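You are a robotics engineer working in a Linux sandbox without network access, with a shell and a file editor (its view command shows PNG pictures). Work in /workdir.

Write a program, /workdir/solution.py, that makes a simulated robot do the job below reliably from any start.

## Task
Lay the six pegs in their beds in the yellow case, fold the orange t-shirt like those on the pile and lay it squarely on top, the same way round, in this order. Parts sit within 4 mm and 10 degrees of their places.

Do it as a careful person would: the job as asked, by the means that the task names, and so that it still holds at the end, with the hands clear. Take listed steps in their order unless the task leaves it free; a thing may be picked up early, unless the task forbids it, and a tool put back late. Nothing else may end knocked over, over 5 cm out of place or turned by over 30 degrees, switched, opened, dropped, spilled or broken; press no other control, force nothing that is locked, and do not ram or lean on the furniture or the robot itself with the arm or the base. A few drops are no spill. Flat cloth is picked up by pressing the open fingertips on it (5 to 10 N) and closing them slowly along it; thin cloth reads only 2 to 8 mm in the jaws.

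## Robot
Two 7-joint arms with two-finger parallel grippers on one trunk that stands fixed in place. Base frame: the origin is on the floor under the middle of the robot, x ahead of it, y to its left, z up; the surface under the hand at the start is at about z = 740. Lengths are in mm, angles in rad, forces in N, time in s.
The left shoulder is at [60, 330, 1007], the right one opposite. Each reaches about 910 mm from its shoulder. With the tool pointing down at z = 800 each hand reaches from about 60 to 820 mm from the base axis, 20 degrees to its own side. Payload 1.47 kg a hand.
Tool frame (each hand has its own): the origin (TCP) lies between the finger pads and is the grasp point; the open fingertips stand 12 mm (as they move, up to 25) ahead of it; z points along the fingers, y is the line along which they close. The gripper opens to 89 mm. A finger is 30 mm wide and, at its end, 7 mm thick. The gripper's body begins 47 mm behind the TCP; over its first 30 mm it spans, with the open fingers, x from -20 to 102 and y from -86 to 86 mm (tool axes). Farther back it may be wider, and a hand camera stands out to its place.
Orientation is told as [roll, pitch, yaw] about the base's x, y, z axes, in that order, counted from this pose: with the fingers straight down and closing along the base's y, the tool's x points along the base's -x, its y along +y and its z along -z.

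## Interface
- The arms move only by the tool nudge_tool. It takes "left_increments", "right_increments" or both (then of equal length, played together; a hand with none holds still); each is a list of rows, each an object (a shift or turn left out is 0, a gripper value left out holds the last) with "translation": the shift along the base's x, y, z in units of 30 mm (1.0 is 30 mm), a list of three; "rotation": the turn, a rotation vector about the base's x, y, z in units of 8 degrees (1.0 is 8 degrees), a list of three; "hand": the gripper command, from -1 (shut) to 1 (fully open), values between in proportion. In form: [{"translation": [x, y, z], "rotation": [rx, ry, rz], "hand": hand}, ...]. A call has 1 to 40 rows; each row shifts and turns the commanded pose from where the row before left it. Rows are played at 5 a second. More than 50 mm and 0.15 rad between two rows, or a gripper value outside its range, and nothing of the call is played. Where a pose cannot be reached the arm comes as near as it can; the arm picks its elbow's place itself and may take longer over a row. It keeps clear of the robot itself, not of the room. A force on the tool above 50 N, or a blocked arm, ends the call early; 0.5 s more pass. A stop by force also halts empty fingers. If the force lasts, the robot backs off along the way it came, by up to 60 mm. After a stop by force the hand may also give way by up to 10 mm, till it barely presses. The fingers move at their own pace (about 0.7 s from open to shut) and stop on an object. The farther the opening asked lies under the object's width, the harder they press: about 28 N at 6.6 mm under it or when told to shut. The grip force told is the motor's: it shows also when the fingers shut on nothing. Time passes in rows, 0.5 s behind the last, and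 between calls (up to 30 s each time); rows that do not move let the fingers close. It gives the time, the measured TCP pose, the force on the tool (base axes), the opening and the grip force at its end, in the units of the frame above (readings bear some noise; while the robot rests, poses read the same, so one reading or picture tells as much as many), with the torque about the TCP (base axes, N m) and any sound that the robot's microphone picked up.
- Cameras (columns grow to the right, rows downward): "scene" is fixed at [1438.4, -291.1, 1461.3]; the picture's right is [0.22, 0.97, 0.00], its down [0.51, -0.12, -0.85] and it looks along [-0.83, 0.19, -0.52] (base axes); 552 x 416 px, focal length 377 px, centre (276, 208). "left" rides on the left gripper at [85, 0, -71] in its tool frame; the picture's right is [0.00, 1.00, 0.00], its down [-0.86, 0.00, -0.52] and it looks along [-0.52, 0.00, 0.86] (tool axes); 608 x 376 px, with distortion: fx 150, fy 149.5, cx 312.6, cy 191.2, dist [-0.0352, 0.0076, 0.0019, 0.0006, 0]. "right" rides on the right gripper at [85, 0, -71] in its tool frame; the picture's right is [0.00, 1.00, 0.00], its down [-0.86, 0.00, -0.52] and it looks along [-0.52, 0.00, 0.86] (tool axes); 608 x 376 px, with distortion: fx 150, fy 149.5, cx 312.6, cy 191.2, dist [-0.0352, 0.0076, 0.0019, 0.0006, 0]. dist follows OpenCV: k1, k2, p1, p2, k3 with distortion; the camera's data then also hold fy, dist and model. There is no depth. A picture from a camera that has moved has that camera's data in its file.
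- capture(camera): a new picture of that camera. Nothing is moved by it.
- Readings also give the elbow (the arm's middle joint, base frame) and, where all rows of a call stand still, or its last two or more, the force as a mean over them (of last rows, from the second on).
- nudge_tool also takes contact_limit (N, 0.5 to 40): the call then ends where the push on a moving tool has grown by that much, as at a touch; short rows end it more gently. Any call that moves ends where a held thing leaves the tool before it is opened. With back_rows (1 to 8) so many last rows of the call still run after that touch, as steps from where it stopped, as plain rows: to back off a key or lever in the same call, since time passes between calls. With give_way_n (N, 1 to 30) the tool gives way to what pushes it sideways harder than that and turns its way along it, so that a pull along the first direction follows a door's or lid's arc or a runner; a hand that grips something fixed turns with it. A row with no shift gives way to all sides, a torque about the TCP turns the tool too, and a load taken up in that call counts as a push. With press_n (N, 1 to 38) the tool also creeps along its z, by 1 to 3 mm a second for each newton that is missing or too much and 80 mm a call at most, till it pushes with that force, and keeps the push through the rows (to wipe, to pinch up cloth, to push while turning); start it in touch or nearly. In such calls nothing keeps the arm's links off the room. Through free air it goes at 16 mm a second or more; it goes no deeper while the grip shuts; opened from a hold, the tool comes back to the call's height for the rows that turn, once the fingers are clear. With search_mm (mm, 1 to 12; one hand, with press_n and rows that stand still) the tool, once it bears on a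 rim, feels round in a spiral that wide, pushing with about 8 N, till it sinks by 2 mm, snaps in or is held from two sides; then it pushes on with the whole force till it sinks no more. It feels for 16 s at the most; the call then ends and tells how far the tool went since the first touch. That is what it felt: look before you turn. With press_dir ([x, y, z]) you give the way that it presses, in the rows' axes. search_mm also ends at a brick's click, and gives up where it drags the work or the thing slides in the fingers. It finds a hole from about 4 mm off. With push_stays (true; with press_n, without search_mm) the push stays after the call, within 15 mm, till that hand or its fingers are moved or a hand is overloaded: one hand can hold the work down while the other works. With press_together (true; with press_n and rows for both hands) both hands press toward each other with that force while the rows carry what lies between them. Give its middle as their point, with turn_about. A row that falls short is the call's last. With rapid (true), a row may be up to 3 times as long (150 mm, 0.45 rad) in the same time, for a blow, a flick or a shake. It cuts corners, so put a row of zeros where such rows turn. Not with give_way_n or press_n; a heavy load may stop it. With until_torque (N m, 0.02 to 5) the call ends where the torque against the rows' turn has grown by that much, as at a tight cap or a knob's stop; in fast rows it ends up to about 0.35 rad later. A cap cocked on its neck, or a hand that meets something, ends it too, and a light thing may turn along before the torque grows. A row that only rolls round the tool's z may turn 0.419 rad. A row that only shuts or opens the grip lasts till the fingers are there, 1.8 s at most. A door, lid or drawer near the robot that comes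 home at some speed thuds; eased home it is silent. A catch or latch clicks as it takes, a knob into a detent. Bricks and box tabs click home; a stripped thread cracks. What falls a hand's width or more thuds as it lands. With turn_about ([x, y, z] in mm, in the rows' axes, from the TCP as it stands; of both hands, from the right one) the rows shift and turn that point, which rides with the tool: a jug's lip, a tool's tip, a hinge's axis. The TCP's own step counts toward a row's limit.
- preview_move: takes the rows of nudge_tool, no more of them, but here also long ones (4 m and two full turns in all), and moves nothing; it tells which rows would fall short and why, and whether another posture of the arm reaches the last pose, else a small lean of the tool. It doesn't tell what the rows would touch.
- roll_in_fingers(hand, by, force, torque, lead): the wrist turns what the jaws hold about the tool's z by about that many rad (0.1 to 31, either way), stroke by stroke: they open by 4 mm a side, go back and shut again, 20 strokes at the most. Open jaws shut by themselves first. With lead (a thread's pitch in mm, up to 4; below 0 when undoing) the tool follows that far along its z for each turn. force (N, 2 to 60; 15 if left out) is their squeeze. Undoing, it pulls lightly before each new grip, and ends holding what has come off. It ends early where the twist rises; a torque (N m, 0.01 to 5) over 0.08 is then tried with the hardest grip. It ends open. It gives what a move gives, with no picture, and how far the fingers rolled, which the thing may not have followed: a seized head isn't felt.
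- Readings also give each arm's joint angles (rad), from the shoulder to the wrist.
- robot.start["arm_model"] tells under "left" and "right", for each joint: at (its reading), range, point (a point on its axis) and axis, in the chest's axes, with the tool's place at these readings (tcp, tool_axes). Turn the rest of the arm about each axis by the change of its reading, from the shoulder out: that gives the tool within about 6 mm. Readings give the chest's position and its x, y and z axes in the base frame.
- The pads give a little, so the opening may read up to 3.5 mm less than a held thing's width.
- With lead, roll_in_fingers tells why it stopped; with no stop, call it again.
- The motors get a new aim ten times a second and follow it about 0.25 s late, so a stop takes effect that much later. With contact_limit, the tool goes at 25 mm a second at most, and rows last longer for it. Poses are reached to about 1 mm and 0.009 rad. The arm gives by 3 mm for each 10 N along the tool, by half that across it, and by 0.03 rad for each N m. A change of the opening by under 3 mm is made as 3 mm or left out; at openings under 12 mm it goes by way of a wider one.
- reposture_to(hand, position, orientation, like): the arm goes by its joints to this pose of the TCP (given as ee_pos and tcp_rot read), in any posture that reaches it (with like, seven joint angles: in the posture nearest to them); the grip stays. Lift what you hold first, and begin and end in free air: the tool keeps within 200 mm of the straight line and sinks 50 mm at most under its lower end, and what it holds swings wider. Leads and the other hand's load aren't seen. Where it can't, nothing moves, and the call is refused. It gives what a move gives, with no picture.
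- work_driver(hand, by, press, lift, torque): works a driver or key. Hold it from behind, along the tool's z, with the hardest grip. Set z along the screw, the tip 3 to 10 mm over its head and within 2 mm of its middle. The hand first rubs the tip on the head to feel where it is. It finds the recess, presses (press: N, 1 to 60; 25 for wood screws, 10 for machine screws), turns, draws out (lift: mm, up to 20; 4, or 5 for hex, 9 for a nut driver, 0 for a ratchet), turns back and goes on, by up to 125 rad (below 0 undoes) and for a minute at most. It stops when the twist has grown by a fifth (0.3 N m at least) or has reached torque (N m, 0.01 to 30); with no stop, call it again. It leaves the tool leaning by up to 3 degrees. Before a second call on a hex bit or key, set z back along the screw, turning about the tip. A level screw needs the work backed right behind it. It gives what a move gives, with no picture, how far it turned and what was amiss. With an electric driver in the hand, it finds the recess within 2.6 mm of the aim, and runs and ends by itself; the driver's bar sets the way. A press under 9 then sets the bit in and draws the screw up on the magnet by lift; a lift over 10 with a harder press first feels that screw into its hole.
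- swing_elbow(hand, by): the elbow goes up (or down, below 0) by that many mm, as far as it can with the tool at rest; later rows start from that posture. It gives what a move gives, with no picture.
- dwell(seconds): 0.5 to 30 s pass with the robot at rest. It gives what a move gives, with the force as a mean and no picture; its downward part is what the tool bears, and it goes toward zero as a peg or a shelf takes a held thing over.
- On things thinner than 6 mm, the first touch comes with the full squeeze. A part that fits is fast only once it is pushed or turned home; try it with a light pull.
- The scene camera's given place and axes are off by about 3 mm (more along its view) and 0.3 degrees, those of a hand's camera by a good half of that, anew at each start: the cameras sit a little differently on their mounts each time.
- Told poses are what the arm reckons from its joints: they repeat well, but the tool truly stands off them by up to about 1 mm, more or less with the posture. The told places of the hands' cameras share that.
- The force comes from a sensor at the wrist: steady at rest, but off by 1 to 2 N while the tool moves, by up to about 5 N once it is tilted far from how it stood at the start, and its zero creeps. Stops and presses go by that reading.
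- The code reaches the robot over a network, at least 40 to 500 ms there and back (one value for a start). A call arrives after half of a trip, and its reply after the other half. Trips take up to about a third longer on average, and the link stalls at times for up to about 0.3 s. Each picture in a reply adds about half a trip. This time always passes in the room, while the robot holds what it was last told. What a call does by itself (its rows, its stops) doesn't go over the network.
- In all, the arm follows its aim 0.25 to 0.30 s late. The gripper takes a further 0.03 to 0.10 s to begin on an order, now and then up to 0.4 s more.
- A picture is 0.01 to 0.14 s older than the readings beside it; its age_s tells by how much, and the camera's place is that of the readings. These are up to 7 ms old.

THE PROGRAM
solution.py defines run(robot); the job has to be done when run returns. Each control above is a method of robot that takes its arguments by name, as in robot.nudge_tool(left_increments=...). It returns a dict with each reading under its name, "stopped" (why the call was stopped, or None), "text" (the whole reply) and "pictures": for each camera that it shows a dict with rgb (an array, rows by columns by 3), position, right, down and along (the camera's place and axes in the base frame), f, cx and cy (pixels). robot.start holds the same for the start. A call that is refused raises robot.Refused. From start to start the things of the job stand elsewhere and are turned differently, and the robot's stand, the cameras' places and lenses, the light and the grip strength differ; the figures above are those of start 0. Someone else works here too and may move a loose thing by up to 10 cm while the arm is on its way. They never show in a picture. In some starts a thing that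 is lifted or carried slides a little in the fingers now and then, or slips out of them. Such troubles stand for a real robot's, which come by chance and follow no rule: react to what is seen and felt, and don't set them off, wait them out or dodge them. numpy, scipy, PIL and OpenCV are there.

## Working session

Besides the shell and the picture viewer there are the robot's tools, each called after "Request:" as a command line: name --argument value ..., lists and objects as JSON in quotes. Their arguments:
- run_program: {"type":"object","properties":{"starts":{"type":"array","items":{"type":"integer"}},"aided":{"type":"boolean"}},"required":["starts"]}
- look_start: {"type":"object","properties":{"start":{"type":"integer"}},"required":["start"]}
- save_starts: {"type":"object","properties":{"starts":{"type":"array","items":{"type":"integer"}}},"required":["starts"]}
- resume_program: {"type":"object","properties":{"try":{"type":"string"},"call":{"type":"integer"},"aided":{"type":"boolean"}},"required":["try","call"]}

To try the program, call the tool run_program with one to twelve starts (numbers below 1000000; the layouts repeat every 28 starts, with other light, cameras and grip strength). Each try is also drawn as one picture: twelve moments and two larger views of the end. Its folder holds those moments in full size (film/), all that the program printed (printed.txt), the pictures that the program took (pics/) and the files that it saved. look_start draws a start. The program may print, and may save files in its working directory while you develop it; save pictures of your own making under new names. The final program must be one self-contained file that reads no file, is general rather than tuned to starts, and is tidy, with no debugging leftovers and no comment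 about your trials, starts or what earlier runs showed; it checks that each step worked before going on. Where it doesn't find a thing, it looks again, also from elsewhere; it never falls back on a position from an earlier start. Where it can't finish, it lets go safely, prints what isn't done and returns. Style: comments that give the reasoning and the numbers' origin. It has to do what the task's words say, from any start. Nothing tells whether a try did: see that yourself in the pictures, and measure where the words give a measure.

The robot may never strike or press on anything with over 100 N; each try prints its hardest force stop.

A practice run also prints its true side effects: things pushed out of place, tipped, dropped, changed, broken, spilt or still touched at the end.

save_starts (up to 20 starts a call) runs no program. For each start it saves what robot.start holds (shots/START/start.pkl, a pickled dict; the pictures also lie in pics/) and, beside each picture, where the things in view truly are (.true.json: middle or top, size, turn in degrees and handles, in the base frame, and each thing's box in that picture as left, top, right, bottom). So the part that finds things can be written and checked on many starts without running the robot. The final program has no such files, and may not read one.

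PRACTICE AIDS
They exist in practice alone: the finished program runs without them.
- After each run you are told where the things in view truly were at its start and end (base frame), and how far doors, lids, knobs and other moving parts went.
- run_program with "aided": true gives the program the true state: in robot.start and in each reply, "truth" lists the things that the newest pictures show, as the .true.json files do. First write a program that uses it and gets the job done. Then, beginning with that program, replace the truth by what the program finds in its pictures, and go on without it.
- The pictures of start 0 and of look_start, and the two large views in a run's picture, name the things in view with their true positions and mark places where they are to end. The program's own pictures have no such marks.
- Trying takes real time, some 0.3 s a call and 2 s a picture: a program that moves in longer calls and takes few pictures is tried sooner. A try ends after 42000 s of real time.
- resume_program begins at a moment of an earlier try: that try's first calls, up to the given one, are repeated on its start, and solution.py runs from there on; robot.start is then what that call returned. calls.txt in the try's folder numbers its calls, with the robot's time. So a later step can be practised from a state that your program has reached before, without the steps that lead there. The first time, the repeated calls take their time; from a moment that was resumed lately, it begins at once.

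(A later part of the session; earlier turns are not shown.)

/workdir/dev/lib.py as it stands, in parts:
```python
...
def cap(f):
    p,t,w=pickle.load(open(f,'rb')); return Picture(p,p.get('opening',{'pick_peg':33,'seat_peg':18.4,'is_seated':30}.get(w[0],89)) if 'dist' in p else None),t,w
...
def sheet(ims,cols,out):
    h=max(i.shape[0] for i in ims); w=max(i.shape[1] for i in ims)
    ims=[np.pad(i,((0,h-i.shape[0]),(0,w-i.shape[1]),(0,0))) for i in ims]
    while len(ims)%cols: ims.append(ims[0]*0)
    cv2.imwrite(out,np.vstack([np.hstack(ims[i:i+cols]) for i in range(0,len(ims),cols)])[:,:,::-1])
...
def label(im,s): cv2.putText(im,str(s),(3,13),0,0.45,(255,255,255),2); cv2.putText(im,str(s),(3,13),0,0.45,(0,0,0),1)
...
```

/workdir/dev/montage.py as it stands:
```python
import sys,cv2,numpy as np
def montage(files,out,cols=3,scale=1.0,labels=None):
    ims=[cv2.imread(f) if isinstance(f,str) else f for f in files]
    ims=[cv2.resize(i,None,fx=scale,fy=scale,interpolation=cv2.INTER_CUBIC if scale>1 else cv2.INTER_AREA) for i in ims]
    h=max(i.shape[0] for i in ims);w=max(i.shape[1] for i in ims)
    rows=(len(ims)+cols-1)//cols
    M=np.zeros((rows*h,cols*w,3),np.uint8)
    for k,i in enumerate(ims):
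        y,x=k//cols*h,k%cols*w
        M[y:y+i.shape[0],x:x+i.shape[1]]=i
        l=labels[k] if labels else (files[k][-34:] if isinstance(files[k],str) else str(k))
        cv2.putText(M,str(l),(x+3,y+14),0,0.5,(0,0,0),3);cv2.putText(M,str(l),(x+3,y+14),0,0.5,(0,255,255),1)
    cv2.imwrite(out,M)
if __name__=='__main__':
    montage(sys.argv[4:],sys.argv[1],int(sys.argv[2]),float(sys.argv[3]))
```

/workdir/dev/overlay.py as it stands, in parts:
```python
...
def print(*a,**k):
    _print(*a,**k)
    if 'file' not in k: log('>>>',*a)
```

```bash
cd /workdir; cat dev/src/30_pegs.py; ls runs/021_start12 | head -50; cat runs/021_start12/log.txt | cut -c1-220 | sed -n 18,110p
```

```text
# ---------------------------------------------------------------- the pegs

# Shapes as measured in rectified pictures of the hand's camera. A bed is 79 by
# 22 mm and 4 mm deep, which leaves a peg 1.5 mm of play to each side.
CASE_SIZE, CASE_TOP, BED_FLOOR = (184, 140), TABLE + 15, TABLE + 11
CASE_EDGES = box_edges(*CASE_SIZE, 4)
BEDS = np.array([(u, v) for u in (-44, 44) for v in (-44, 0, 44)])
# A peg's head is at +u. Its legs taper so little that they tell nothing of its
# place along u, so their normals are taken as square to it.
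PEG_HEIGHT, TRAY_FLOOR = 16, TABLE + 4
PEG_EDGES = np.vstack([edge((0, s), ((u, s * np.interp(u, (-38, 12), (6.1, 9)))
                                     for u in np.arange(-34, 31, 2.5))) for s in (1, -1)]
                      + [edge((1, 0), ((37, v) for v in np.linspace(-4, 4, 6))),
                         edge((-1, 0), ((-37, v) for v in (-5.2, -4.4, -3.6, 3.6, 4.4, 5.2)))])
PEG_GRASP = 10      # from the middle toward the head, whose sides are parallel
PEG_BELOW = 6.5     # so much stays below the fingertips: the bed's depth and 2.5 mm
# A bench 120 mm high stands just left of the table. At the first height the whole
# hand clears it, at the second the fingers' linkage; lower, the hand feels its way.
ABOVE_BENCH, CARRYING = TABLE + 130, TABLE + 75


def across(pose):
    """Axes for jaws that shut across this pose's length.

    Of the two yaws, take the one with the camera away from the bench and well
    away from the wrist's stop.
    """
    return tool(nearest_turn(pose[2], -245, 180))


def in_frame(pose, frame):
    """A pose as seen from another, for things that look alike when turned by half."""
    return vec(placed([pose[:2] - frame[:2]], vec(0, 0, -frame[2]))[0], nearest_turn(pose[2] - frame[2], 0, 180))


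def lies_on(peg, case):
    return bool(np.all(np.abs(in_frame(peg, case)[:2]) < vec(CASE_SIZE) / 2 + 5))


def look_down(rig, pose, ahead=0):
    """A picture from straight above a pose, or from so much ahead of it."""
    axes = across(pose)
    rig.go('left', vec(pose[:2] + (ahead - CAMERA[0]) * axes[:2, 0], ABOVE_BENCH), axes)
    return rig.look('left')


def without_pegs(picture, image):
    return np.where(grown(picture.blueness() > 0.15, 5), np.nan, image)


def fit_case(picture, case, search):
    return fit_prism(picture, without_pegs(picture, picture.warmth()), CASE_EDGES, TABLE, CASE_TOP, case,
                     [search, search, 3, 2, 2])


def locate_case(picture, near, spread=230):
    """The case's exact pose, with the yaw that is nearest to the one it had."""
    grid = Grid(near[:2] - spread, near[:2] + spread, 2.5)
    # The case's yellowness is about 0.5, that of the table and of wood under 0.3.
    score = np.clip(grid.view(picture, without_pegs(picture, picture.yellowness()), CASE_TOP - 4), 0.2, 0.6) - 0.2
    (contrast, found), = find_boxes(grid, score, CASE_SIZE, 14, 1)
    case, scales, share = fit_case(picture, vec(found[:2], nearest_turn(found[2], near[2], 180)), 9)
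    if contrast < 0.05 or share < 0.7 or max(abs(scales - 1)) > 0.05:
        raise Setback('the case is not in view')
    return case


def locate_pegs(picture, grid, bottom):
    """Poses of the pegs that lie at about this height, with the yaw toward the head."""
    score = np.clip(grid.view(picture, picture.blueness(), bottom + 12) * 5 - 0.4, 0, 1)
    pegs = []
    for contrast, pose in find_boxes(grid, score, (76, 17), 9, 8):
        if contrast > 0.3:
            peg, scales, share = max((fit_prism(picture, -picture.warmth(), PEG_EDGES, bottom, bottom + PEG_HEIGHT,
                                                pose + [0, 0, turn], [6, 4, 2, 2]) for turn in (0, 180)),
                                     key=lambda fit: fit[2])
            if share > 0.68 and all(norm(peg[:2] - other[:2]) > 10 for other in pegs):
                pegs.append(peg)
    return pegs


def survey(rig, middle, turn):
    """A wide picture round the middle, from another side for each turn."""
    shift, height = [((0, 0), 260), ((0, -60), 380), ((-90, 60), 300), ((90, 20), 300), ((0, -200), 340)][turn % 5]
    # The camera stands 85 mm right of the tips and sees more to its left.
    rig.go('left', vec(middle + shift + [0, 40], TABLE + height), tool(-270))
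    return rig.look('left')


def search_case(rig, near):
    for turn in range(5):
        try:
            return locate_case(survey(rig, near[:2] + [80, 0], turn), near, 380)
        except Setback:
            pass
    raise Setback('the case was not found')


def calibrate(rig, case):
    """Find how the left camera sits on its mount, for it may be 4 mm off.

    Two pictures of the case, half a turn apart: a level error shifts them in
    opposite ways, and one in height changes the case's apparent size.
    """
    shots = []
    for yaw in (-90, -270):
        rig.go('left', vec(case[:2], ABOVE_BENCH), tool(yaw))
        picture = rig.look('left')
        shots.append((picture.data, locate_case(picture, case)))
    mount = np.zeros(3)
    for _ in range(3):
        fits = [fit_case(Picture(data, rig.opening('left'), mount), seen, 4) for data, seen in shots]
        scale = np.mean([scales for _, scales, _ in fits])
        mount += rig.axes('left').T @ vec((fits[0][0] - fits[1][0])[:2] / 2,
                                          (picture.position[2] - CASE_TOP) * (1 / scale - 1))
    if norm(mount[:2]) > 7:
        raise Setback('the case has been moved')
    rig.mount['left'] = mount


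def inspect_case(rig, case):
    """The case's pose, its empty beds, and the pegs that lie on it outside a bed."""
    # The camera sees only 20 degrees beyond the vertical, hence the 30 mm.
    picture = look_down(rig, case, 30)
    seen = locate_case(picture, case)
    if norm(seen[:2] - case[:2]) > 12 or abs(seen[2] - case[2]) > 12:
        picture = look_down(rig, seen, 30)
        seen = locate_case(picture, seen)
    empty, astray = BEDS.tolist(), []
    for peg in locate_pegs(picture, Grid(seen[:2] - 160, seen[:2] + 160, 1.5), BED_FLOOR + 1):
        u, v, turn = in_frame(peg, seen)
        # The bed's play, and 1 mm for the measurement.
        beds = [bed for bed in empty if abs(u - bed[0]) < 2.6 and abs(v - bed[1]) < 2.5 and abs(turn) < 4]
        if beds:
            empty.remove(beds[0])
        elif lies_on(peg, seen):
            astray.append(peg)
    return seen, empty, astray


def find_loose_peg(rig, case, turn):
    """A peg beside the case, seen from straight above: the nearest, or after setbacks another."""
    grid = Grid(case[:2] - [260, 330], case[:2] + [440, 330], 2.5)
    picture = survey(rig, case[:2] + [110, 0], turn)
    pegs = sorted((peg for peg in locate_pegs(picture, grid, TRAY_FLOOR) if not lies_on(peg, case)),
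                  key=lambda peg: peg[0])
    for peg in np.roll(pegs, -turn, axis=0):
        near = locate_pegs(look_down(rig, peg), Grid(peg[:2] - 75, peg[:2] + 75, 1.5), TRAY_FLOOR)
        near = [pose for pose in near if norm(pose[:2] - peg[:2]) < 12]
        if near:
            return near[0]
    raise Setback('no peg is in view')


def holds_peg(rig):
    return 12 < rig.opening('left') < 23


def pick_peg(rig, peg, on_case, opening):
    """Take a peg; gives the hand's axes and the way from its tips to the middle of the peg's underside."""
    floor = CASE_TOP if on_case else TRAY_FLOOR
    spot = placed([(PEG_GRASP, 0)], peg)[0]
    axes = within_reach('left', vec(spot, floor), across(peg))
    # A leant hand touches with one finger's corner, and its tips pass the peg's middle.
    corner = abs(axes[2, 0]) * 15 + abs(axes[2, 1]) * (opening / 2 + 7)
    spot += axes[:2, 2] * 2
    rig.move({'left': [(vec(spot, ABOVE_BENCH), axes, opening), (vec(spot, CARRYING), None, None)]})
    if rig.go('left', vec(spot, floor + 25), step=5, contact_limit=5):
        rig.go('left', vec(spot, TABLE + corner - 3), step=5, contact_limit=3)
    touched = rig.tip('left')[2] - corner
    if touched + corner > floor + 10.5:
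        if touched < floor + 20:
            rig.grip(['left'], 42)      # drags aside a peg that lies too close
        raise Setback('the fingers came down on something beside the peg')
    # On the case the fingers touch 4 mm above what a peg in a bed rests on.
    ground = touched - 3 if on_case and touched > CASE_TOP - 4 else min(touched, floor + 1)
    rig.go('left', vec(spot, max(ground + PEG_BELOW + 0.4 * corner, touched + corner + 1)))
    rig.grip(['left'], 8)
    # The fingers centre the peg between them, so only its place along them can differ.
    along = across(peg)[:2, 0]
    offset = vec(peg[:2] - spot + along * (along @ (spot - rig.tip('left')[:2])), ground - rig.tip('left')[2])
    rig.go('left', vec(spot, CARRYING), step=15)
    if not holds_peg(rig):
        raise Setback('the peg is not in the fingers')
    level = across(peg).T
    return level @ axes, level @ offset


def feel_for_bed(rig, seat, axes):
    """Lower the peg, a little off if need be, till it sinks in; tells whether it may be let go."""
    if not rig.go('left', seat + 12 * UP, axes, step=5, contact_limit=5):
        return False
    for along, aside in ((0, 0), (0, 1.3), (0, -1.3), (1.9, 0), (-1.9, 0), (1.9, 1.3), (-1.9, -1.3), (0, 0)):
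        rig.go('left', seat + 7.5 * UP + axes[:, 0] * along + axes[:, 1] * aside, axes)
        if not rig.touch_down('left', seat[2] - 5):
            return False
        # On the bed's rim the peg stands 4 mm high.
        if rig.tip('left')[2] - seat[2] < 2.8:
            break
    # A peg that has tilted in the fingers stands high anywhere; the next inspection decides.
    return True


def seat_peg(rig, case, bed, lean, offset):
    """Lay the held peg in its bed. The hand keeps its lean, which keeps the peg level."""
    for attempt in range(4):
        axes = across(case) @ lean
        seat = vec(placed([bed], case)[0], BED_FLOOR) - across(case) @ offset
        rig.go('left', vec(seat[:2], CARRYING), axes, step=30)
        if not holds_peg(rig):
            raise Setback('the peg slipped out')
        # From here the hand hides half of the case: enough to tell whether it was moved.
        seen, _, share = fit_case(rig.look('left'), case, 4)
        if attempt > 1 or (share > 0.7 and norm(seen - case) < 4):
            if feel_for_bed(rig, seat, axes) or (attempt > 1 and rig.tip('left')[2] < seat[2] + 25):
                rig.grip(['left'], 26)
                return
            rig.go('left', vec(rig.tip('left')[:2], CARRYING), step=15)
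        case = locate_case(look_down(rig, case, 30), case)
    raise Setback('the peg does not go into its bed')


def return_peg(rig, peg):
    """A peg that is still in the hand is set down where it lay, not dropped."""
    if holds_peg(rig):
        rig.go('left', vec(rig.tip('left')[:2], CARRYING), step=15)
        rig.go('left', vec(peg[:2], CARRYING), across(peg), step=30)
        rig.touch_down('left', TABLE)
        rig.grip(['left'], 28)


def lay_pegs(rig):
    """Fill the beds one by one; the case is inspected before and after each peg."""
    case, setbacks = search_case(rig, vec(520, 220, 0)), 0
    for _ in range(26):
        peg = None
        try:
            if not rig.mount['left'].any():
                calibrate(rig, case)
            case, empty, astray = inspect_case(rig, case)
            if not empty:
                return case
            # A peg astray goes into the nearest bed. Else those by the bench come
            # first: they get the near pegs, for which the hand need not lean.
            if astray:
                peg = astray[setbacks % len(astray)]
                bed = min(empty, key=lambda b: norm(placed([b], case)[0] - peg[:2]))
            else:
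                peg = find_loose_peg(rig, case, setbacks)
                bed = max(empty, key=lambda b: placed([b], case)[0][1])
            # The gaps between pegs are 25 mm wide and a finger is 7 thick.
            seat_peg(rig, case, bed, *pick_peg(rig, peg, bool(astray), 27 if astray or setbacks else 30))
            rig.go('left', vec(rig.tip('left')[:2], ABOVE_BENCH), step=20)
            setbacks = 0
        except Setback as setback:
            print('Trying again:', setback)
            setbacks += 1
            if peg is not None:
                return_peg(rig, peg)
                rig.go('left', vec(rig.tip('left')[:2], ABOVE_BENCH), step=20)
            case = search_case(rig, case)
    raise Setback('not all the pegs lie in their beds')


calls.txt
cap_003.pkl
cap_005.pkl
cap_007.pkl
cap_010.pkl
cap_012.pkl
cap_014.pkl
cap_021.pkl
cap_028.pkl
cap_030.pkl
cap_032.pkl
cap_041.pkl
cap_043.pkl
cap_045.pkl
cap_054.pkl
cap_056.pkl
cap_058.pkl
cap_067.pkl
cap_069.pkl
cap_071.pkl
cap_080.pkl
cap_082.pkl
cap_084.pkl
film
film.png
log.txt
pics
printed.txt
solution.py
#14 cap right look_from [[518, -523, 747], [426, -515, 745], [355, -475, 748], [449, -647, 745]] [324, -586, 755] 0.23
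    locate_heap [423.0, -553.2]
    locate_basket [414.2, -561.5, -2.6]
site 328.8219557176542 -193.10762420422145
#15 shove t=39.6 r=6 R=[415, -375, 866] w88.8 g0 [0, 0, 0] 
#16 shove t=42.5 r=6 R=[415, -374, 815] w88.8 g0 [0, 0, 0] 
#17 shove t=44.4 r=17 R=[414, -397, 817] w88.8 g0 [0, 0, 0] 
#18 shove t=46.5 r=10 R=[414, -396, 914] w88.8 g0 [0, 0, 0] 
#19 stand_back t=49.8 r=6 L=[458, 107, 1066] w88.8 g0 [0, 0, 0] R=[459, -494, 1066] w88.8 g0 [0, 0, 0] 
#20 look_from t=51.4 r=4 R=[345, -582, 1072] w88.8 g0 [0, 0, 0] 
#21 cap right look_from [[519, -539, 747], [427, -534, 745], [355, -496, 748], [455, -665, 745]] [327, -608, 755] 0.23
    locate_heap [424.1, -572.2]
#22 lift_heap t=53.8 r=12 R=[424, -573, 829] w60.0 g0 [0, 0, 0] 
#23 lift_heap t=56.3 r=51 R=[424, -572, 829] w4.5 g27 [0, 0, 0] 
#24 carry t=60.2 r=85 R=[423, -573, 1244] w4.5 g28 [0, 0, 0] 
#25 carry t=64.9 r=90 R=[488, -214, 1344] w4.0 g28 [0, 0, 0] 
#26 take_lowest t=66.6 r=28 L=[458, 107, 1065] w88.8 g0 [0, 0, 0] R=[488, -214, 1344] w4.0 g29 [0, 0, 0] 
#27 look_from t=71.5 r=81 L=[488, -24, 1014] w88.8 g0 [0, 1, 0] 
#28 cap left look_from [[538, -194, 1140], [507, -160, 1240], [444, -106, 1171], [481, -239, 1073]] [419, -177, 1153] 0.13
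#29 look_from t=73.5 r=31 L=[628, -73, 1115] w88.8 g0 [0, 1, 0] 
#30 cap left look_from [[538, -194, 1139], [507, -160, 1240], [443, -106, 1172], [481, -239, 1073]] [419, -177, 1153] 0.13
#31 look_from t=76.0 r=34 L=[378, -74, 1140] w88.8 g0 [0, 1, 0] 
#32 cap left look_from [[538, -194, 1139], [507, -160, 1240], [445, -104, 1171], [482, -239, 1073]] [419, -175, 1152] 0.13
    find_lowest [484.8, -228.9, 1076.0]
#33 take_lowest t=78.3 r=35 L=[486, -224, 1091] w80.0 g0 [0, 1, 0] 
#34 take_lowest t=79.8 r=27 L=[486, -224, 1091] w2.4 g28 [0, 1, 0] 
    take_lowest 236.324
#35 carry t=82.6 r=61 L=[489, -88, 1254] w2.4 g28 [0, 0, 0] R=[489, -299, 1255] w4.0 g28 [0, 0, 0] 
#36 pass_over t=83.8 r=24 R=[489, -299, 1255] w69.6 g0 [0, 0, 0] 
#37 pass_over t=85.8 r=30 R=[488, -515, 1171] w69.6 g0 [0, 0, 0] 
#38 carry t=87.3 r=24 L=[488, -173, 1344] w2.4 g28 [0, 1, 0] 
#39 take_lowest t=88.9 r=25 L=[489, -172, 1344] w2.4 g27 [0, 1, 0] R=[488, -516, 1170] w69.6 g0 [0, 0, 0] 
#40 look_from t=91.6 r=40 R=[490, -363, 1015] w88.3 g0 [0, 0, 0] 
#41 cap right look_from [[509, -190, 1085], [566, -220, 1063], [449, -243, 1021], [489, -193, 1318]] [435, -158, 1239] 0.14
#42 look_from t=93.8 r=30 R=[628, -313, 1099] w88.3 g0 [0, 0, 0] 
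#43 cap right look_from [[510, -189, 1085], [566, -220, 1063], [449, -242, 1021], [489, -193, 1318]] [435, -158, 1239] 0.14
#44 look_from t=96.3 r=39 R=[378, -313, 1087] w88.3 g0 [0, 0, 0] 
#45 cap right look_from [[509, -190, 1085], [566, -221, 1063], [449, -242, 1021], [489, -194, 1318]] [434, -158, 1239] 0.14
    find_lowest [491.6, -202.1, 1028.0]
#46 take_lowest t=98.6 r=36 R=[492, -208, 1044] w79.5 g0 [0, 0, 0] 
#47 take_lowest t=100.7 r=42 R=[492, -208, 1043] w3.2 g28 [0, 0, 0] 
    take_lowest 278.106
#48 carry t=102.8 r=55 L=[489, -86, 1254] w2.4 g28 [0, 1, 0] R=[489, -299, 1255] w3.2 g28 [0, 0, 0] 
#49 pass_over t=104.3 r=35 L=[489, -87, 1254] w69.6 g0 [0, 0, 0] 
#50 pass_over t=106.3 r=47 L=[489, 130, 1171] w69.6 g0 [0, 1, 0] 
#51 carry t=108.0 r=38 R=[488, -213, 1344] w3.2 g28 [0, 0, 0] 
#52 take_lowest t=109.7 r=33 L=[489, 130, 1171] w69.6 g0 [0, 1, 0] R=[488, -214, 1344] w3.2 g28 [0, 0, 0] 
#53 look_from t=112.4 r=54 L=[488, -22, 1013] w88.3 g0 [0, 1, 0] 
#54 cap left look_from [[471, -230, 1236], [481, -191, 1281], [490, -200, 1308], [476, -154, 1090]] [407, -156, 1250] 0.13
#55 look_from t=114.6 r=46 L=[629, -73, 1175] w88.3 g0 [0, 1, 0] 
#56 cap left look_from [[472, -230, 1236], [481, -191, 1281], [490, -201, 1309], [476, -154, 1090]] [406, -157, 1250] 0.13
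#57 look_from t=117.0 r=52 L=[378, -73, 1160] w88.3 g0 [0, 1, 0] 
#58 cap left look_from [[471, -230, 1236], [481, -191, 1281], [490, -200, 1308], [477, -155, 1090]] [407, -157, 1250] 0.13
    find_lowest [488.9, -144.3, 1096.0]
#59 take_lowest t=119.4 r=52 L=[489, -140, 1111] w79.5 g0 [0, 1, 0] 
#60 take_lowest t=125.4 r=156 L=[489, -140, 1112] w4.5 g8 [0, 1, 0] 
    take_lowest 211.196
#61 carry t=127.7 r=62 L=[489, -88, 1254] w4.5 g8 [0, 1, 0] R=[488, -298, 1254] w3.2 g28 [0, 0, 0] 
#62 pass_over t=129.0 r=28 R=[488, -298, 1255] w70.4 g0 [0, 0, 0] 
#63 pass_over t=130.9 r=29 R=[489, -514, 1170] w70.4 g0 [0, 0, 0] 
#64 carry t=132.4 r=22 L=[488, -172, 1345] w4.5 g8 [0, 1, 0] 
#65 take_lowest t=134.1 r=21 L=[488, -172, 1344] w4.5 g8 [0, 0, 0] R=[489, -515, 1170] w70.4 g0 [0, 0, 0] 
#66 look_from t=136.0 r=25 R=[489, -362, 1015] w88.8 g0 [0, 0, 0] 
#67 cap right look_from [[501, -151, 1105], [533, -166, 1004], [494, -231, 1027], [490, -178, 1322]] [436, -211, 1258] 0.11
#68 look_from t=137.8 r=21 R=[630, -313, 1068] w88.8 g0 [0, 0, 0] 
#69 cap right look_from [[498, -150, 1105], [532, -166, 1004], [493, -231, 1027], [490, -178, 1322]] [436, -211, 1259] 0.11
#70 look_from t=140.2 r=29 R=[378, -313, 1071] w88.8 g0 [0, 0, 0] 
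#71 cap right look_from [[499, -150, 1105], [531, -166, 1004], [493, -231, 1027], [490, -177, 1322]] [436, -210, 1258] 0.11
    find_lowest [498.5, -179.1, 1008.0]
#72 take_lowest t=142.6 r=27 R=[500, -185, 1024] w80.0 g0 [0, 0, 0] 
#73 take_lowest t=145.5 r=42 R=[499, -184, 1024] w3.5 g28 [0, 0, 0] 
    take_lowest 299.152
#74 carry t=147.6 r=45 L=[489, -87, 1255] w4.5 g8 [0, 1, -1] R=[488, -298, 1254] w3.5 g28 [0, 0, 0] 
#75 pass_over t=149.1 r=27 L=[489, -88, 1255] w69.6 g0 [0, 1, 0] 
#76 pass_over t=151.0 r=25 L=[489, 130, 1170] w69.6 g0 [0, 1, 0] 
#77 carry t=152.5 r=19 R=[489, -214, 1344] w3.5 g28 [0, 0, 0] 
#78 take_lowest t=154.1 r=20 L=[489, 130, 1170] w69.6 g0 [0, 1, 0] R=[489, -214, 1344] w3.5 g28 [0, 0, 0] 
#79 look_from t=156.0 r=26 L=[489, -24, 1014] w88.3 g0 [0, 1, 0] 
#80 cap left look_from [[469, -253, 1198], [478, -179, 1309], [493, -243, 1083], [438, -145, 1018]] [495, -182, 1048] 0.13
#81 look_from t=158.0 r=23 L=[629, -74, 1100] w88.3 g0 [0, 1, 0] 
#82 cap left look_from [[469, -253, 1198], [478, -178, 1308], [493, -243, 1083], [438, -144, 1018]] [494, -182, 1048] 0.12
#83 look_from t=160.5 r=33 L=[379, -74, 1087] w88.3 g0 [0, 1, 0] 
#84 cap left look_from [[469, -253, 1198], [478, -178, 1309], [493, -243, 1083], [438, -145, 1018]] [494, -182, 1048] 0.13
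    find_lowest [486.3, -154.3, 1024.0]
#85 take_lowest t=163.6 r=38 L=[487, -148, 1040] w79.5 g0 [0, 1, 0] 
#86 take_lowest t=165.9 r=34 L=[487, -148, 1040] w1.9 g28 [0, 1, 0] 
    take_lowest 282.663
#87 carry t=167.9 r=31 L=[489, -87, 1255] w1.9 g28 [0, 1, 0] R=[489, -299, 1255] w3.5 g28 [0, 0, 0] 
#88 pass_over t=169.4 r=18 R=[489, -299, 1255] w69.6 g0 [0, 0, 0] 
#89 pass_over t=171.3 r=20 R=[489, -515, 1171] w69.6 g0 [0, 0, 0] 
```

```bash
cd /workdir; cat > tmp/v1.py <<'E'
exec(open('dev/lib.py').read())
ims=[]
for s in (12,1,4,8,17,19,24):
    fs=sorted(glob.glob(f'runs/021_start{s}/cap_*.pkl'))
    fs=[f for f in fs if cap(f)[2][1]=='find_lowest']
    row=[]
    for f in fs[0::3][:5]:
        p,t,w=cap(f)
        im=p.rgb.astype(np.uint8)[0:300,190:440].copy()
        label(im,f'{s} {f[-7:-4]}')
        row.append(im)
    while len(row)<5: row.append(row[0]*0)
    ims+=row
sheet(ims[:20],5,'tmp/m1.png'); sheet(ims[20:],5,'tmp/m2.png')
E
python3 tmp/v1.py; ls runs/021_start12/film
```

```text
00_0s.png
01_17s.png
02_30s.png
03_50s.png
04_65s.png
05_78s.png
06_89s.png
07_101s.png
08_112s.png
09_136s.png
10_154s.png
11_171s.png
```

View /workdir/tmp/m1.png

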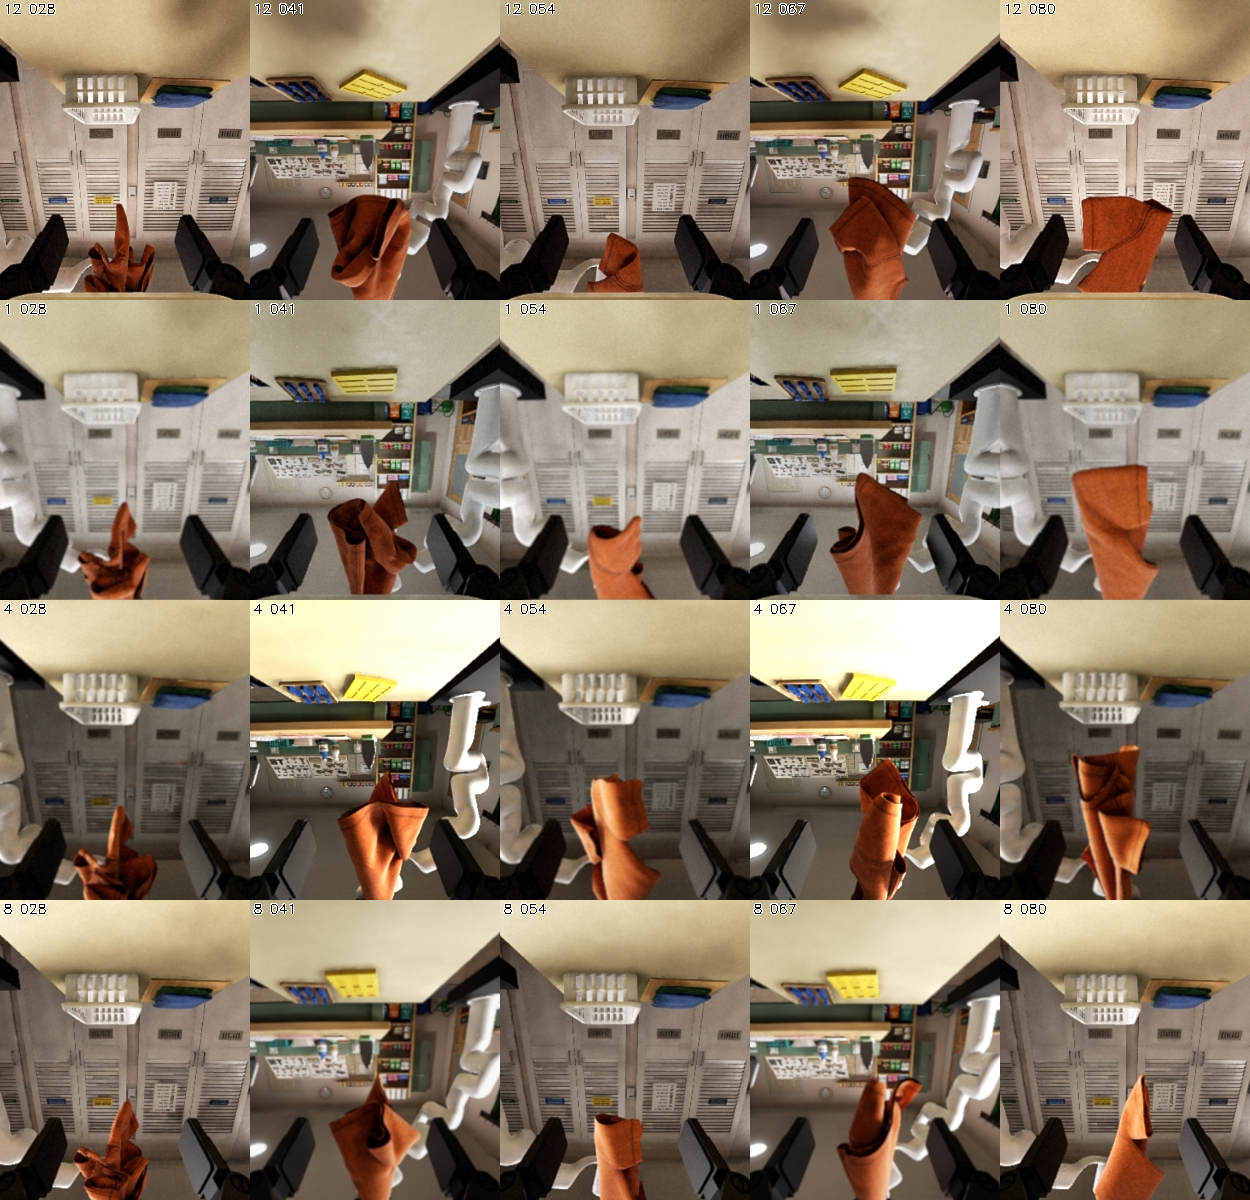

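View /workdir/runs/021_start12/film.png

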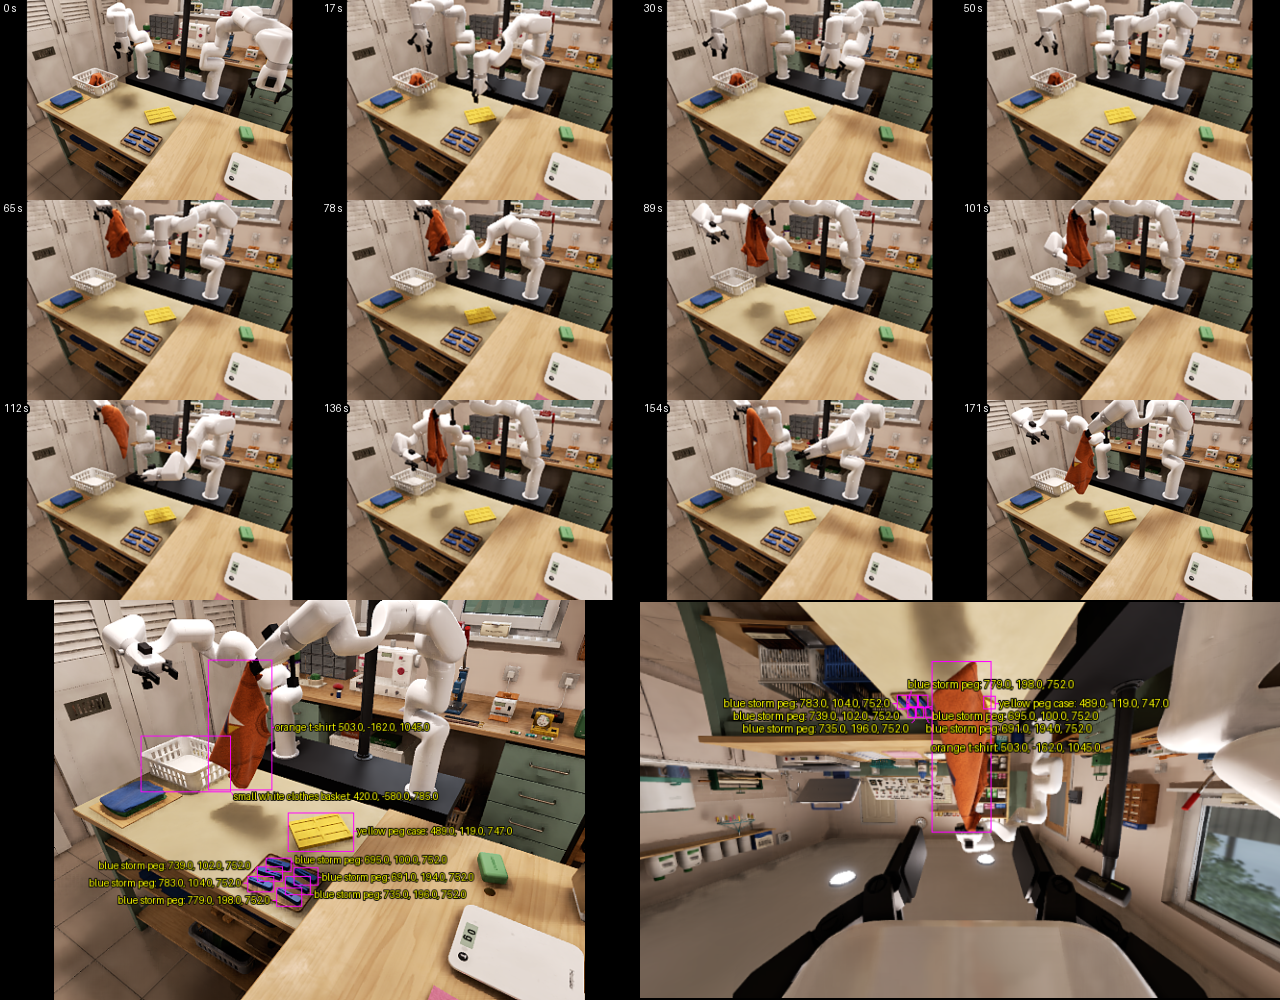

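```bash
cd /workdir; cat > tmp/v2.py <<'E'
exec(open('dev/lib.py').read())
for s in (12,1,4,8,17,19,24):
    fs=sorted(glob.glob(f'runs/021_start{s}/cap_*.pkl'))
    fs=[f for f in fs if cap(f)[2][1]=='find_lowest']
    out=[]
    for f in fs[0::3][:5]:
        p,t,w=cap(f)
        sh=[x for x in t if x['name']=='orange t-shirt']
        if not sh: out.append('-'); continue
        sh=sh[0]
        out.append(' '.join(f'{n}{1330-c[2]:.0f}' for n,c in zip('hHsSn',sh['own_corners']+[sh['neck']])))
    print(s,' | '.join(out))
print(sh)
E
python3 tmp/v2.py; cat runs/008_start6/printed.txt | head -40 | cut -c1-250; cat runs/008_start6/calls.txt | head -30 | cut -c1-200; sed -n 1,80p dev/e5.py
```

```text
12 h190 H90 s159 S257 n177 | h245 H267 s309 S12 n91 | h94 H49 s22 S240 n80 | h225 H326 s303 S8 n72 | h132 H21 s247 S312 n282
1 h172 H85 s175 S256 n183 | h246 H247 s317 S21 n90 | h95 H-47 s3 S273 n182 | h222 H339 s301 S15 n80 | h145 H6 s268 S361 n328
4 h186 H88 s161 S258 n174 | h249 H295 s333 S12 n105 | h141 H1 s255 S344 n307 | h200 H359 s320 S-9 n102 | h166 H10 s277 S390 n353
8 h176 H83 s172 S260 n182 | h245 H240 s327 S13 n96 | h72 H-30 s15 S279 n177 | h201 H321 s336 S1 n122 | h104 H10 s1 S347 n151
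17 h180 H87 s163 S255 n176 | h252 H302 s322 S16 n85 | h62 H17 s243 S285 n274 | h212 H328 s196 S6 n29 | h154 H0 s258 S372 n337
19 h189 H95 s180 S247 n187 | h242 H286 s295 S14 n76 | h-23 H10 s-17 S277 n86 | h259 H370 s315 S19 n83 | h107 H9 s271 S333 n318
24 h174 H89 s167 S256 n184 | h250 H255 s308 S17 n82 | h121 H-27 s240 S340 n293 | h217 H380 s360 S7 n144 | h139 H13 s0 S366 n139
{'name': 'orange t-shirt', 'centre': [478.0, -217.0, 1211.0], 'corners': [[531.0, -246.0, 1275.0], [551.0, -153.0, 1142.0], [467.0, -140.0, 1167.0], [437.0, -271.0, 1180.0]], 'top_z': 1377.0, 'own_corners': [[511.0, -199.0, 1191.0], [472.0, -235.0, 1317.0], [479.0, -224.0, 1330.0], [474.0, -209.0, 964.0]], 'lies_open': 0.1, 'neck': [537.0, -166.0, 1191.0]}
1 5.6 s nudge_tool
2 8.0 s nudge_tool
3 9.4 s nudge_tool
4 15.3 s nudge_tool
5 22.5 s nudge_tool
6 24.8 s nudge_tool
7 27.2 s nudge_tool
8 27.5 s capture
9 31.1 s nudge_tool
10 32.5 s nudge_tool
11 35.6 s nudge_tool
12 35.9 s capture
13 40.0 s nudge_tool
14 40.2 s capture
15 45.9 s nudge_tool
16 48.1 s nudge_tool
17 51.5 s nudge_tool
18 52.5 s nudge_tool
19 55.5 s nudge_tool
20 55.8 s capture
21 59.3 s nudge_tool
22 60.8 s nudge_tool
23 63.2 s nudge_tool
24 63.5 s capture
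25 67.5 s nudge_tool
26 67.8 s capture
27 73.5 s nudge_tool
28 75.8 s nudge_tool
29 79.2 s nudge_tool
30 80.2 s nudge_tool
def run(robot):
    b=Bot(robot); v=variant(robot,[1,16,6,25])
    mid=np.array(b.shirt['centre']); yc=mid[1]+360
    b.path({'left':yaw_way(b.pos('left'),V(480,380,1080),0,-90)+[(None,None,None)],'right':yaw_way(b.pos('right'),V(mid[0]-17,mid[1],930),0,-180,w=60)})
    b.move('left',V(500,yc+370,1130),frame([0,-0.8,-0.6],[0,0.6,-0.8]))
    b.move('right',V(mid[0]-17,mid[1],828))
    still(b,'right',1,0,0)
    go(b,'right',[(mid[0],mid[1],1170),(380,yc,1150),(380,yc,1040),(620,yc,800)],-180)
    for i in range(3):
        still(b,'right',1,60,60)
        go(b,'right',[b.pos('right')+[0,0,80],(440,yc,1020)],-180,w=89)
        save_top(b,b.look('right'),yc,'a')
        if i==2: break
        C=np.array(b.shirt['own_corners']); mid=np.array(b.shirt['centre'])
        c=C[np.argmin(C[:,0])]; p=c+(mid-c)/np.linalg.norm(mid-c)*18
        yaw=[-180,-180,-90,-90][v]
        if yaw!=-180: turn(b,'right',(p[0],p[1],860),-180,yaw)
        pinch(b,'right',p,yaw)
        b.look('right')
        go(b,'right',[(p[0]+60,p[1],1000),(500,yc,1360)],yaw)
        b.look('left')
        go(b,'right',[(380,yc,1330),(380,yc,1250),(500,yc,1120),(780,yc,800)],yaw)
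        if yaw!=-180:
            still(b,'right',1,60,60)
            turn(b,'right',b.pos('right')+[0,0,120],yaw,-180)
```

```bash
cd /workdir; ls runs/008_start6 runs/012_start6; for s in 1 6 16 25; do echo == $s; grep -i -E "corner|own|shirt" runs/008_start$s/log.txt | cut -c1-230 | head -12; done; head -40 runs/012_start6/log.txt | cut -c1-200
```

```text
runs/008_start6:
calls.txt
film
film.png
log.txt
pics
printed.txt
solution.py
top_008_a.png
top_020_a.png
top_032_a.png

runs/012_start6:
calls.txt
film
film.png
log.txt
pics
printed.txt
solution.py
top_007_a.png
top_014_a.png
top_021_a.png
top_035_p.png
== 1
== 6
== 16
== 25
[[738, 102, 746], [743, -176, 751], [479, -212, 741], [484, 124, 741]] [375, -55, 742] [-0.02425163  0.99970589  0.        ]
#1 nudge t=107.7 real=13 L=[718, 87, 870] 36.0 0.1 [0, 0, 0] R=[454, 115, 870] 36.0 0.0 [0, 0, 0] 
#2 nudge t=109.1 real=12 L=[717, 88, 771] 36.0 0.1 [0, -1, 0] R=[454, 110, 773] 36.0 0.1 [0, 0, 0] 
#3 nudge t=115.6 real=122 L=[718, 86, 766] 2.8 24.9 [-1, -1, 6] R=[456, 112, 770] 5.2 3.9 [1, 0, 6] 
#4 nudge t=118.5 real=54 L=[711, -6, 775] 2.8 24.7 [0, 0, 2] R=[455, -18, 776] 5.2 3.0 [0, 0, 4] 
#5 nudge t=120.5 real=38 L=[711, -21, 845] 23.9 0.0 [0, 0, 0] R=[455, -33, 843] 23.9 0.0 [0, 0, 0] 
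#6 nudge t=124.4 real=10 L=[499, -31, 998] 88.3 0.0 [0, 0, 0] R=[451, -321, 1000] 36.0 0.2 [0, 0, 0] 
#7 cap left [[737, -13, 750], [749, -161, 751], [487, -211, 741], [451, 10, 767]] [376, -55, 742] 0.7 779.0
#8 nudge t=128.9 real=11 L=[462, -212, 870] 35.6 0.0 [0, -1, 0] R=[724, -185, 869] 36.0 0.1 [0, 0, 0] 
#9 nudge t=131.2 real=24 L=[462, -204, 773] 35.6 0.0 [0, 0, 1] R=[724, -185, 772] 36.0 0.1 [0, 0, 0] 
#10 nudge t=134.0 real=57 L=[465, -207, 770] 4.3 24.5 [1, -1, 5] R=[725, -183, 767] 2.0 24.6 [-2, 1, 6] 
#11 nudge t=136.2 real=47 L=[457, -106, 776] 4.3 24.8 [0, -1, 5] R=[717, -89, 775] 2.0 24.5 [-1, 0, 0] 
#12 nudge t=138.9 real=37 L=[456, -91, 842] 24.4 0.0 [0, -1, 1] R=[717, -74, 844] 23.9 0.0 [0, 0, 0] 
#13 nudge t=141.7 real=7 L=[500, -31, 1001] 88.8 0.0 [0, 0, 0] R=[450, -322, 999] 36.0 0.1 [0, 0, 0] 
#14 cap left [[738, -37, 750], [739, -92, 758], [460, -128, 752], [457, 9, 766]] [380, -52, 742] 0.51 779.0
#15 nudge t=145.0 real=6 L=[734, 17, 872] 35.6 0.2 [0, -1, 1] R=[738, -114, 871] 36.0 0.0 [0, 0, 0] 
#16 nudge t=147.2 real=19 L=[733, 26, 774] 35.6 0.0 [0, -1, 0] R=[738, -121, 774] 36.0 0.1 [0, 0, 0] 
#17 nudge t=150.1 real=40 L=[734, 22, 767] 3.2 19.6 [-3, 0, 6] R=[739, -118, 770] 4.3 24.9 [-1, 0, 6] 
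#18 nudge t=155.0 real=86 L=[382, 16, 780] 3.2 20.6 [0, -1, 1] R=[386, -129, 778] 4.3 24.8 [0, 0, 1] 
#19 nudge t=157.0 real=29 L=[368, 16, 849] 23.9 0.1 [0, -1, 0] R=[371, -129, 849] 24.4 0.1 [0, 0, 0] 
#20 nudge t=159.2 real=21 L=[500, -31, 1000] 88.8 0.1 [0, 0, 0] R=[450, -322, 999] 36.4 0.1 [0, 0, 0] 
#21 cap left [[364, -46, 742], [368, -112, 743], [466, -139, 749], [456, 7, 755]] [387, -54, 741] 0.27 779.0
#22 nudge t=162.2 real=5 L=[450, 258, 900] 88.8 0.0 [-1, 0, 1] R=[382, -56, 889] 70.4 0.0 [0, 0, 0] 
#23 nudge t=163.9 real=9 L=[450, 258, 900] 88.8 0.0 [-1, 0, 1] R=[399, -56, 766] 70.4 0.6 [0, 0, 2] 
#24 nudge t=167.4 real=58 L=[449, 258, 900] 88.8 0.1 [-1, 0, 1] R=[400, -56, 771] 8.0 24.6 [2, 0, 7] 
#25 cap left [[393, -46, 741], [351, -101, 742], [444, -138, 750], [436, 5, 758]] [399, -57, 746] 0.24 787.0
#26 nudge t=170.1 real=40 L=[449, 258, 900] 88.8 0.1 [-1, 0, 1] R=[521, -53, 1007] 8.0 24.4 [0, 0, 0] 
#27 cap scene [[519, -43, 972], [473, -65, 972], [478, -102, 897], [532, 15, 934]] [520, -54, 982] 0.13 1010.0
#28 cap left [[519, -43, 972], [473, -67, 970], [481, -105, 897], [532, 15, 934]] [520, -54, 982] 0.13 1010.0
#29 nudge t=176.8 real=90 L=[450, 258, 900] 88.8 0.2 [-1, -1, 1] R=[754, -418, 1058] 7.1 23.1 [0, 0, 0] 
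#30 cap scene [[767, -429, 1023], [805, -395, 1014], [794, -351, 926], [753, -494, 979]] [762, -421, 1034] 0.13 1062.0
#31 nudge t=180.8 real=52 L=[450, 258, 900] 88.8 0.1 [-1, -1, 1] R=[624, -417, 832] 7.6 23.6 [0, 0, 0] 
#32 cap scene [[640, -426, 799], [643, -346, 802], [747, -342, 822], [657, -486, 804]] [633, -418, 809] 0.21 853.0
#33 nudge t=183.1 real=24 L=[450, 258, 900] 88.8 0.0 [-1, -1, 1] R=[604, -418, 903] 30.4 0.0 [0, 0, 0] 
#34 nudge t=186.5 real=12 L=[450, 258, 900] 88.8 0.1 [-1, -1, 0] R=[660, -418, 949] 88.8 0.0 [0, 0, 0] 
#35 cap right [[642, -424, 811], [589, -346, 817], [750, -342, 820], [658, -486, 804]] [627, -418, 812] 0.24 851.0
#36 cap scene [[642, -424, 811], [589, -346, 817], [750, -342, 820], [658, -486, 804]] [627, -418, 812] 0.24 851.0
```

```bash
cd /workdir; for s in 1 6 16 25; do echo == $s; grep -E " cap " runs/008_start$s/log.txt | cut -c1-150 | head -6; done; python3 dev/montage.py tmp/m1.png 6 0.6 runs/008_start{1,6,16,25}/top_0*_a.png
```

```text
== 1
#8 cap right [[511, 55, 742], [562, -9, 775], [428, -19, 755], [513, -9, 741]] [446, -55, 751] 0.2 810.0
#11 cap right [[511, 56, 742], [560, -9, 775], [425, -15, 752], [514, -8, 741]] [447, -48, 748] 0.19 811.0
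#13 cap left [[613, 38, 968], [548, 10, 1106], [490, 18, 1330], [504, 44, 1055]] [507, 14, 1288] 0.1 1367.0
#17 cap right [[567, 16, 742], [632, 2, 754], [877, 23, 677], [548, 25, 765]] [782, 2, 783] 0.32 793.0
#20 cap right [[566, 23, 741], [633, 2, 755], [877, 23, 677], [551, 27, 762]] [781, 4, 783] 0.31 793.0
#22 cap left [[509, 25, 1323], [541, -9, 1296], [571, 19, 986], [488, 15, 1342]] [603, 4, 1187] 0.1 1365.0
== 6
#8 cap right [[512, 9, 742], [555, -60, 774], [423, -71, 755], [517, -60, 741]] [444, -104, 752] 0.2 813.0
#12 cap right [[512, 10, 742], [548, -60, 773], [433, -71, 747], [517, -60, 741]] [435, -101, 747] 0.2 816.0
#14 cap left [[519, 12, 909], [529, -76, 1056], [504, -34, 1327], [511, -75, 938]] [455, -13, 1152] 0.11 1354.0
#20 cap right [[456, -9, 742], [541, -81, 778], [804, -23, 756], [452, -90, 741]] [634, 16, 748] 0.38 792.0
#24 cap right [[450, -6, 742], [527, -81, 762], [795, -33, 756], [470, -89, 743]] [626, 15, 751] 0.37 776.0
#26 cap left [[475, -107, 1081], [499, -38, 937], [557, -3, 963], [507, -37, 1332]] [491, 38, 1163] 0.15 1353.0
== 16
#8 cap right [[500, 13, 743], [564, -56, 776], [437, -60, 760], [511, -56, 741]] [448, -106, 753] 0.2 810.0
#11 cap right [[506, 19, 743], [563, -53, 777], [432, -56, 748], [515, -51, 741]] [450, -93, 749] 0.19 811.0
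#13 cap left [[589, -44, 973], [557, -23, 1117], [486, -27, 1327], [535, -23, 1082]] [508, -20, 1302] 0.09 1372.0
#17 cap right [[534, -59, 742], [653, -45, 752], [775, -17, 761], [590, -44, 758]] [771, -18, 752] 0.32 790.0
#20 cap right [[527, -47, 747], [653, -45, 752], [775, -17, 761], [591, -47, 760]] [771, -18, 752] 0.31 790.0
#22 cap left [[485, -21, 1334], [605, 17, 1161], [592, -11, 939], [537, -105, 1065]] [480, -48, 999] 0.12 1357.0
== 25
#8 cap right [[517, 9, 741], [559, -59, 773], [423, -70, 760], [508, -76, 741]] [439, -90, 756] 0.2 812.0
#12 cap right [[517, 9, 741], [553, -60, 773], [443, -61, 746], [506, -76, 741]] [435, -89, 744] 0.19 811.0
#14 cap left [[501, 31, 914], [520, -52, 1055], [511, -25, 1334], [508, -72, 933]] [432, -61, 1152] 0.12 1350.0
#20 cap right [[452, -3, 742], [551, -58, 768], [794, -30, 749], [455, -88, 748]] [596, -75, 770] 0.39 798.0
#24 cap right [[468, -3, 741], [538, -57, 765], [779, -31, 749], [459, -75, 772]] [580, -72, 771] 0.36 786.0
#26 cap left [[507, -28, 1331], [487, -55, 1210], [567, 9, 987], [477, -40, 1304]] [544, -82, 1180] 0.14 1356.0
```

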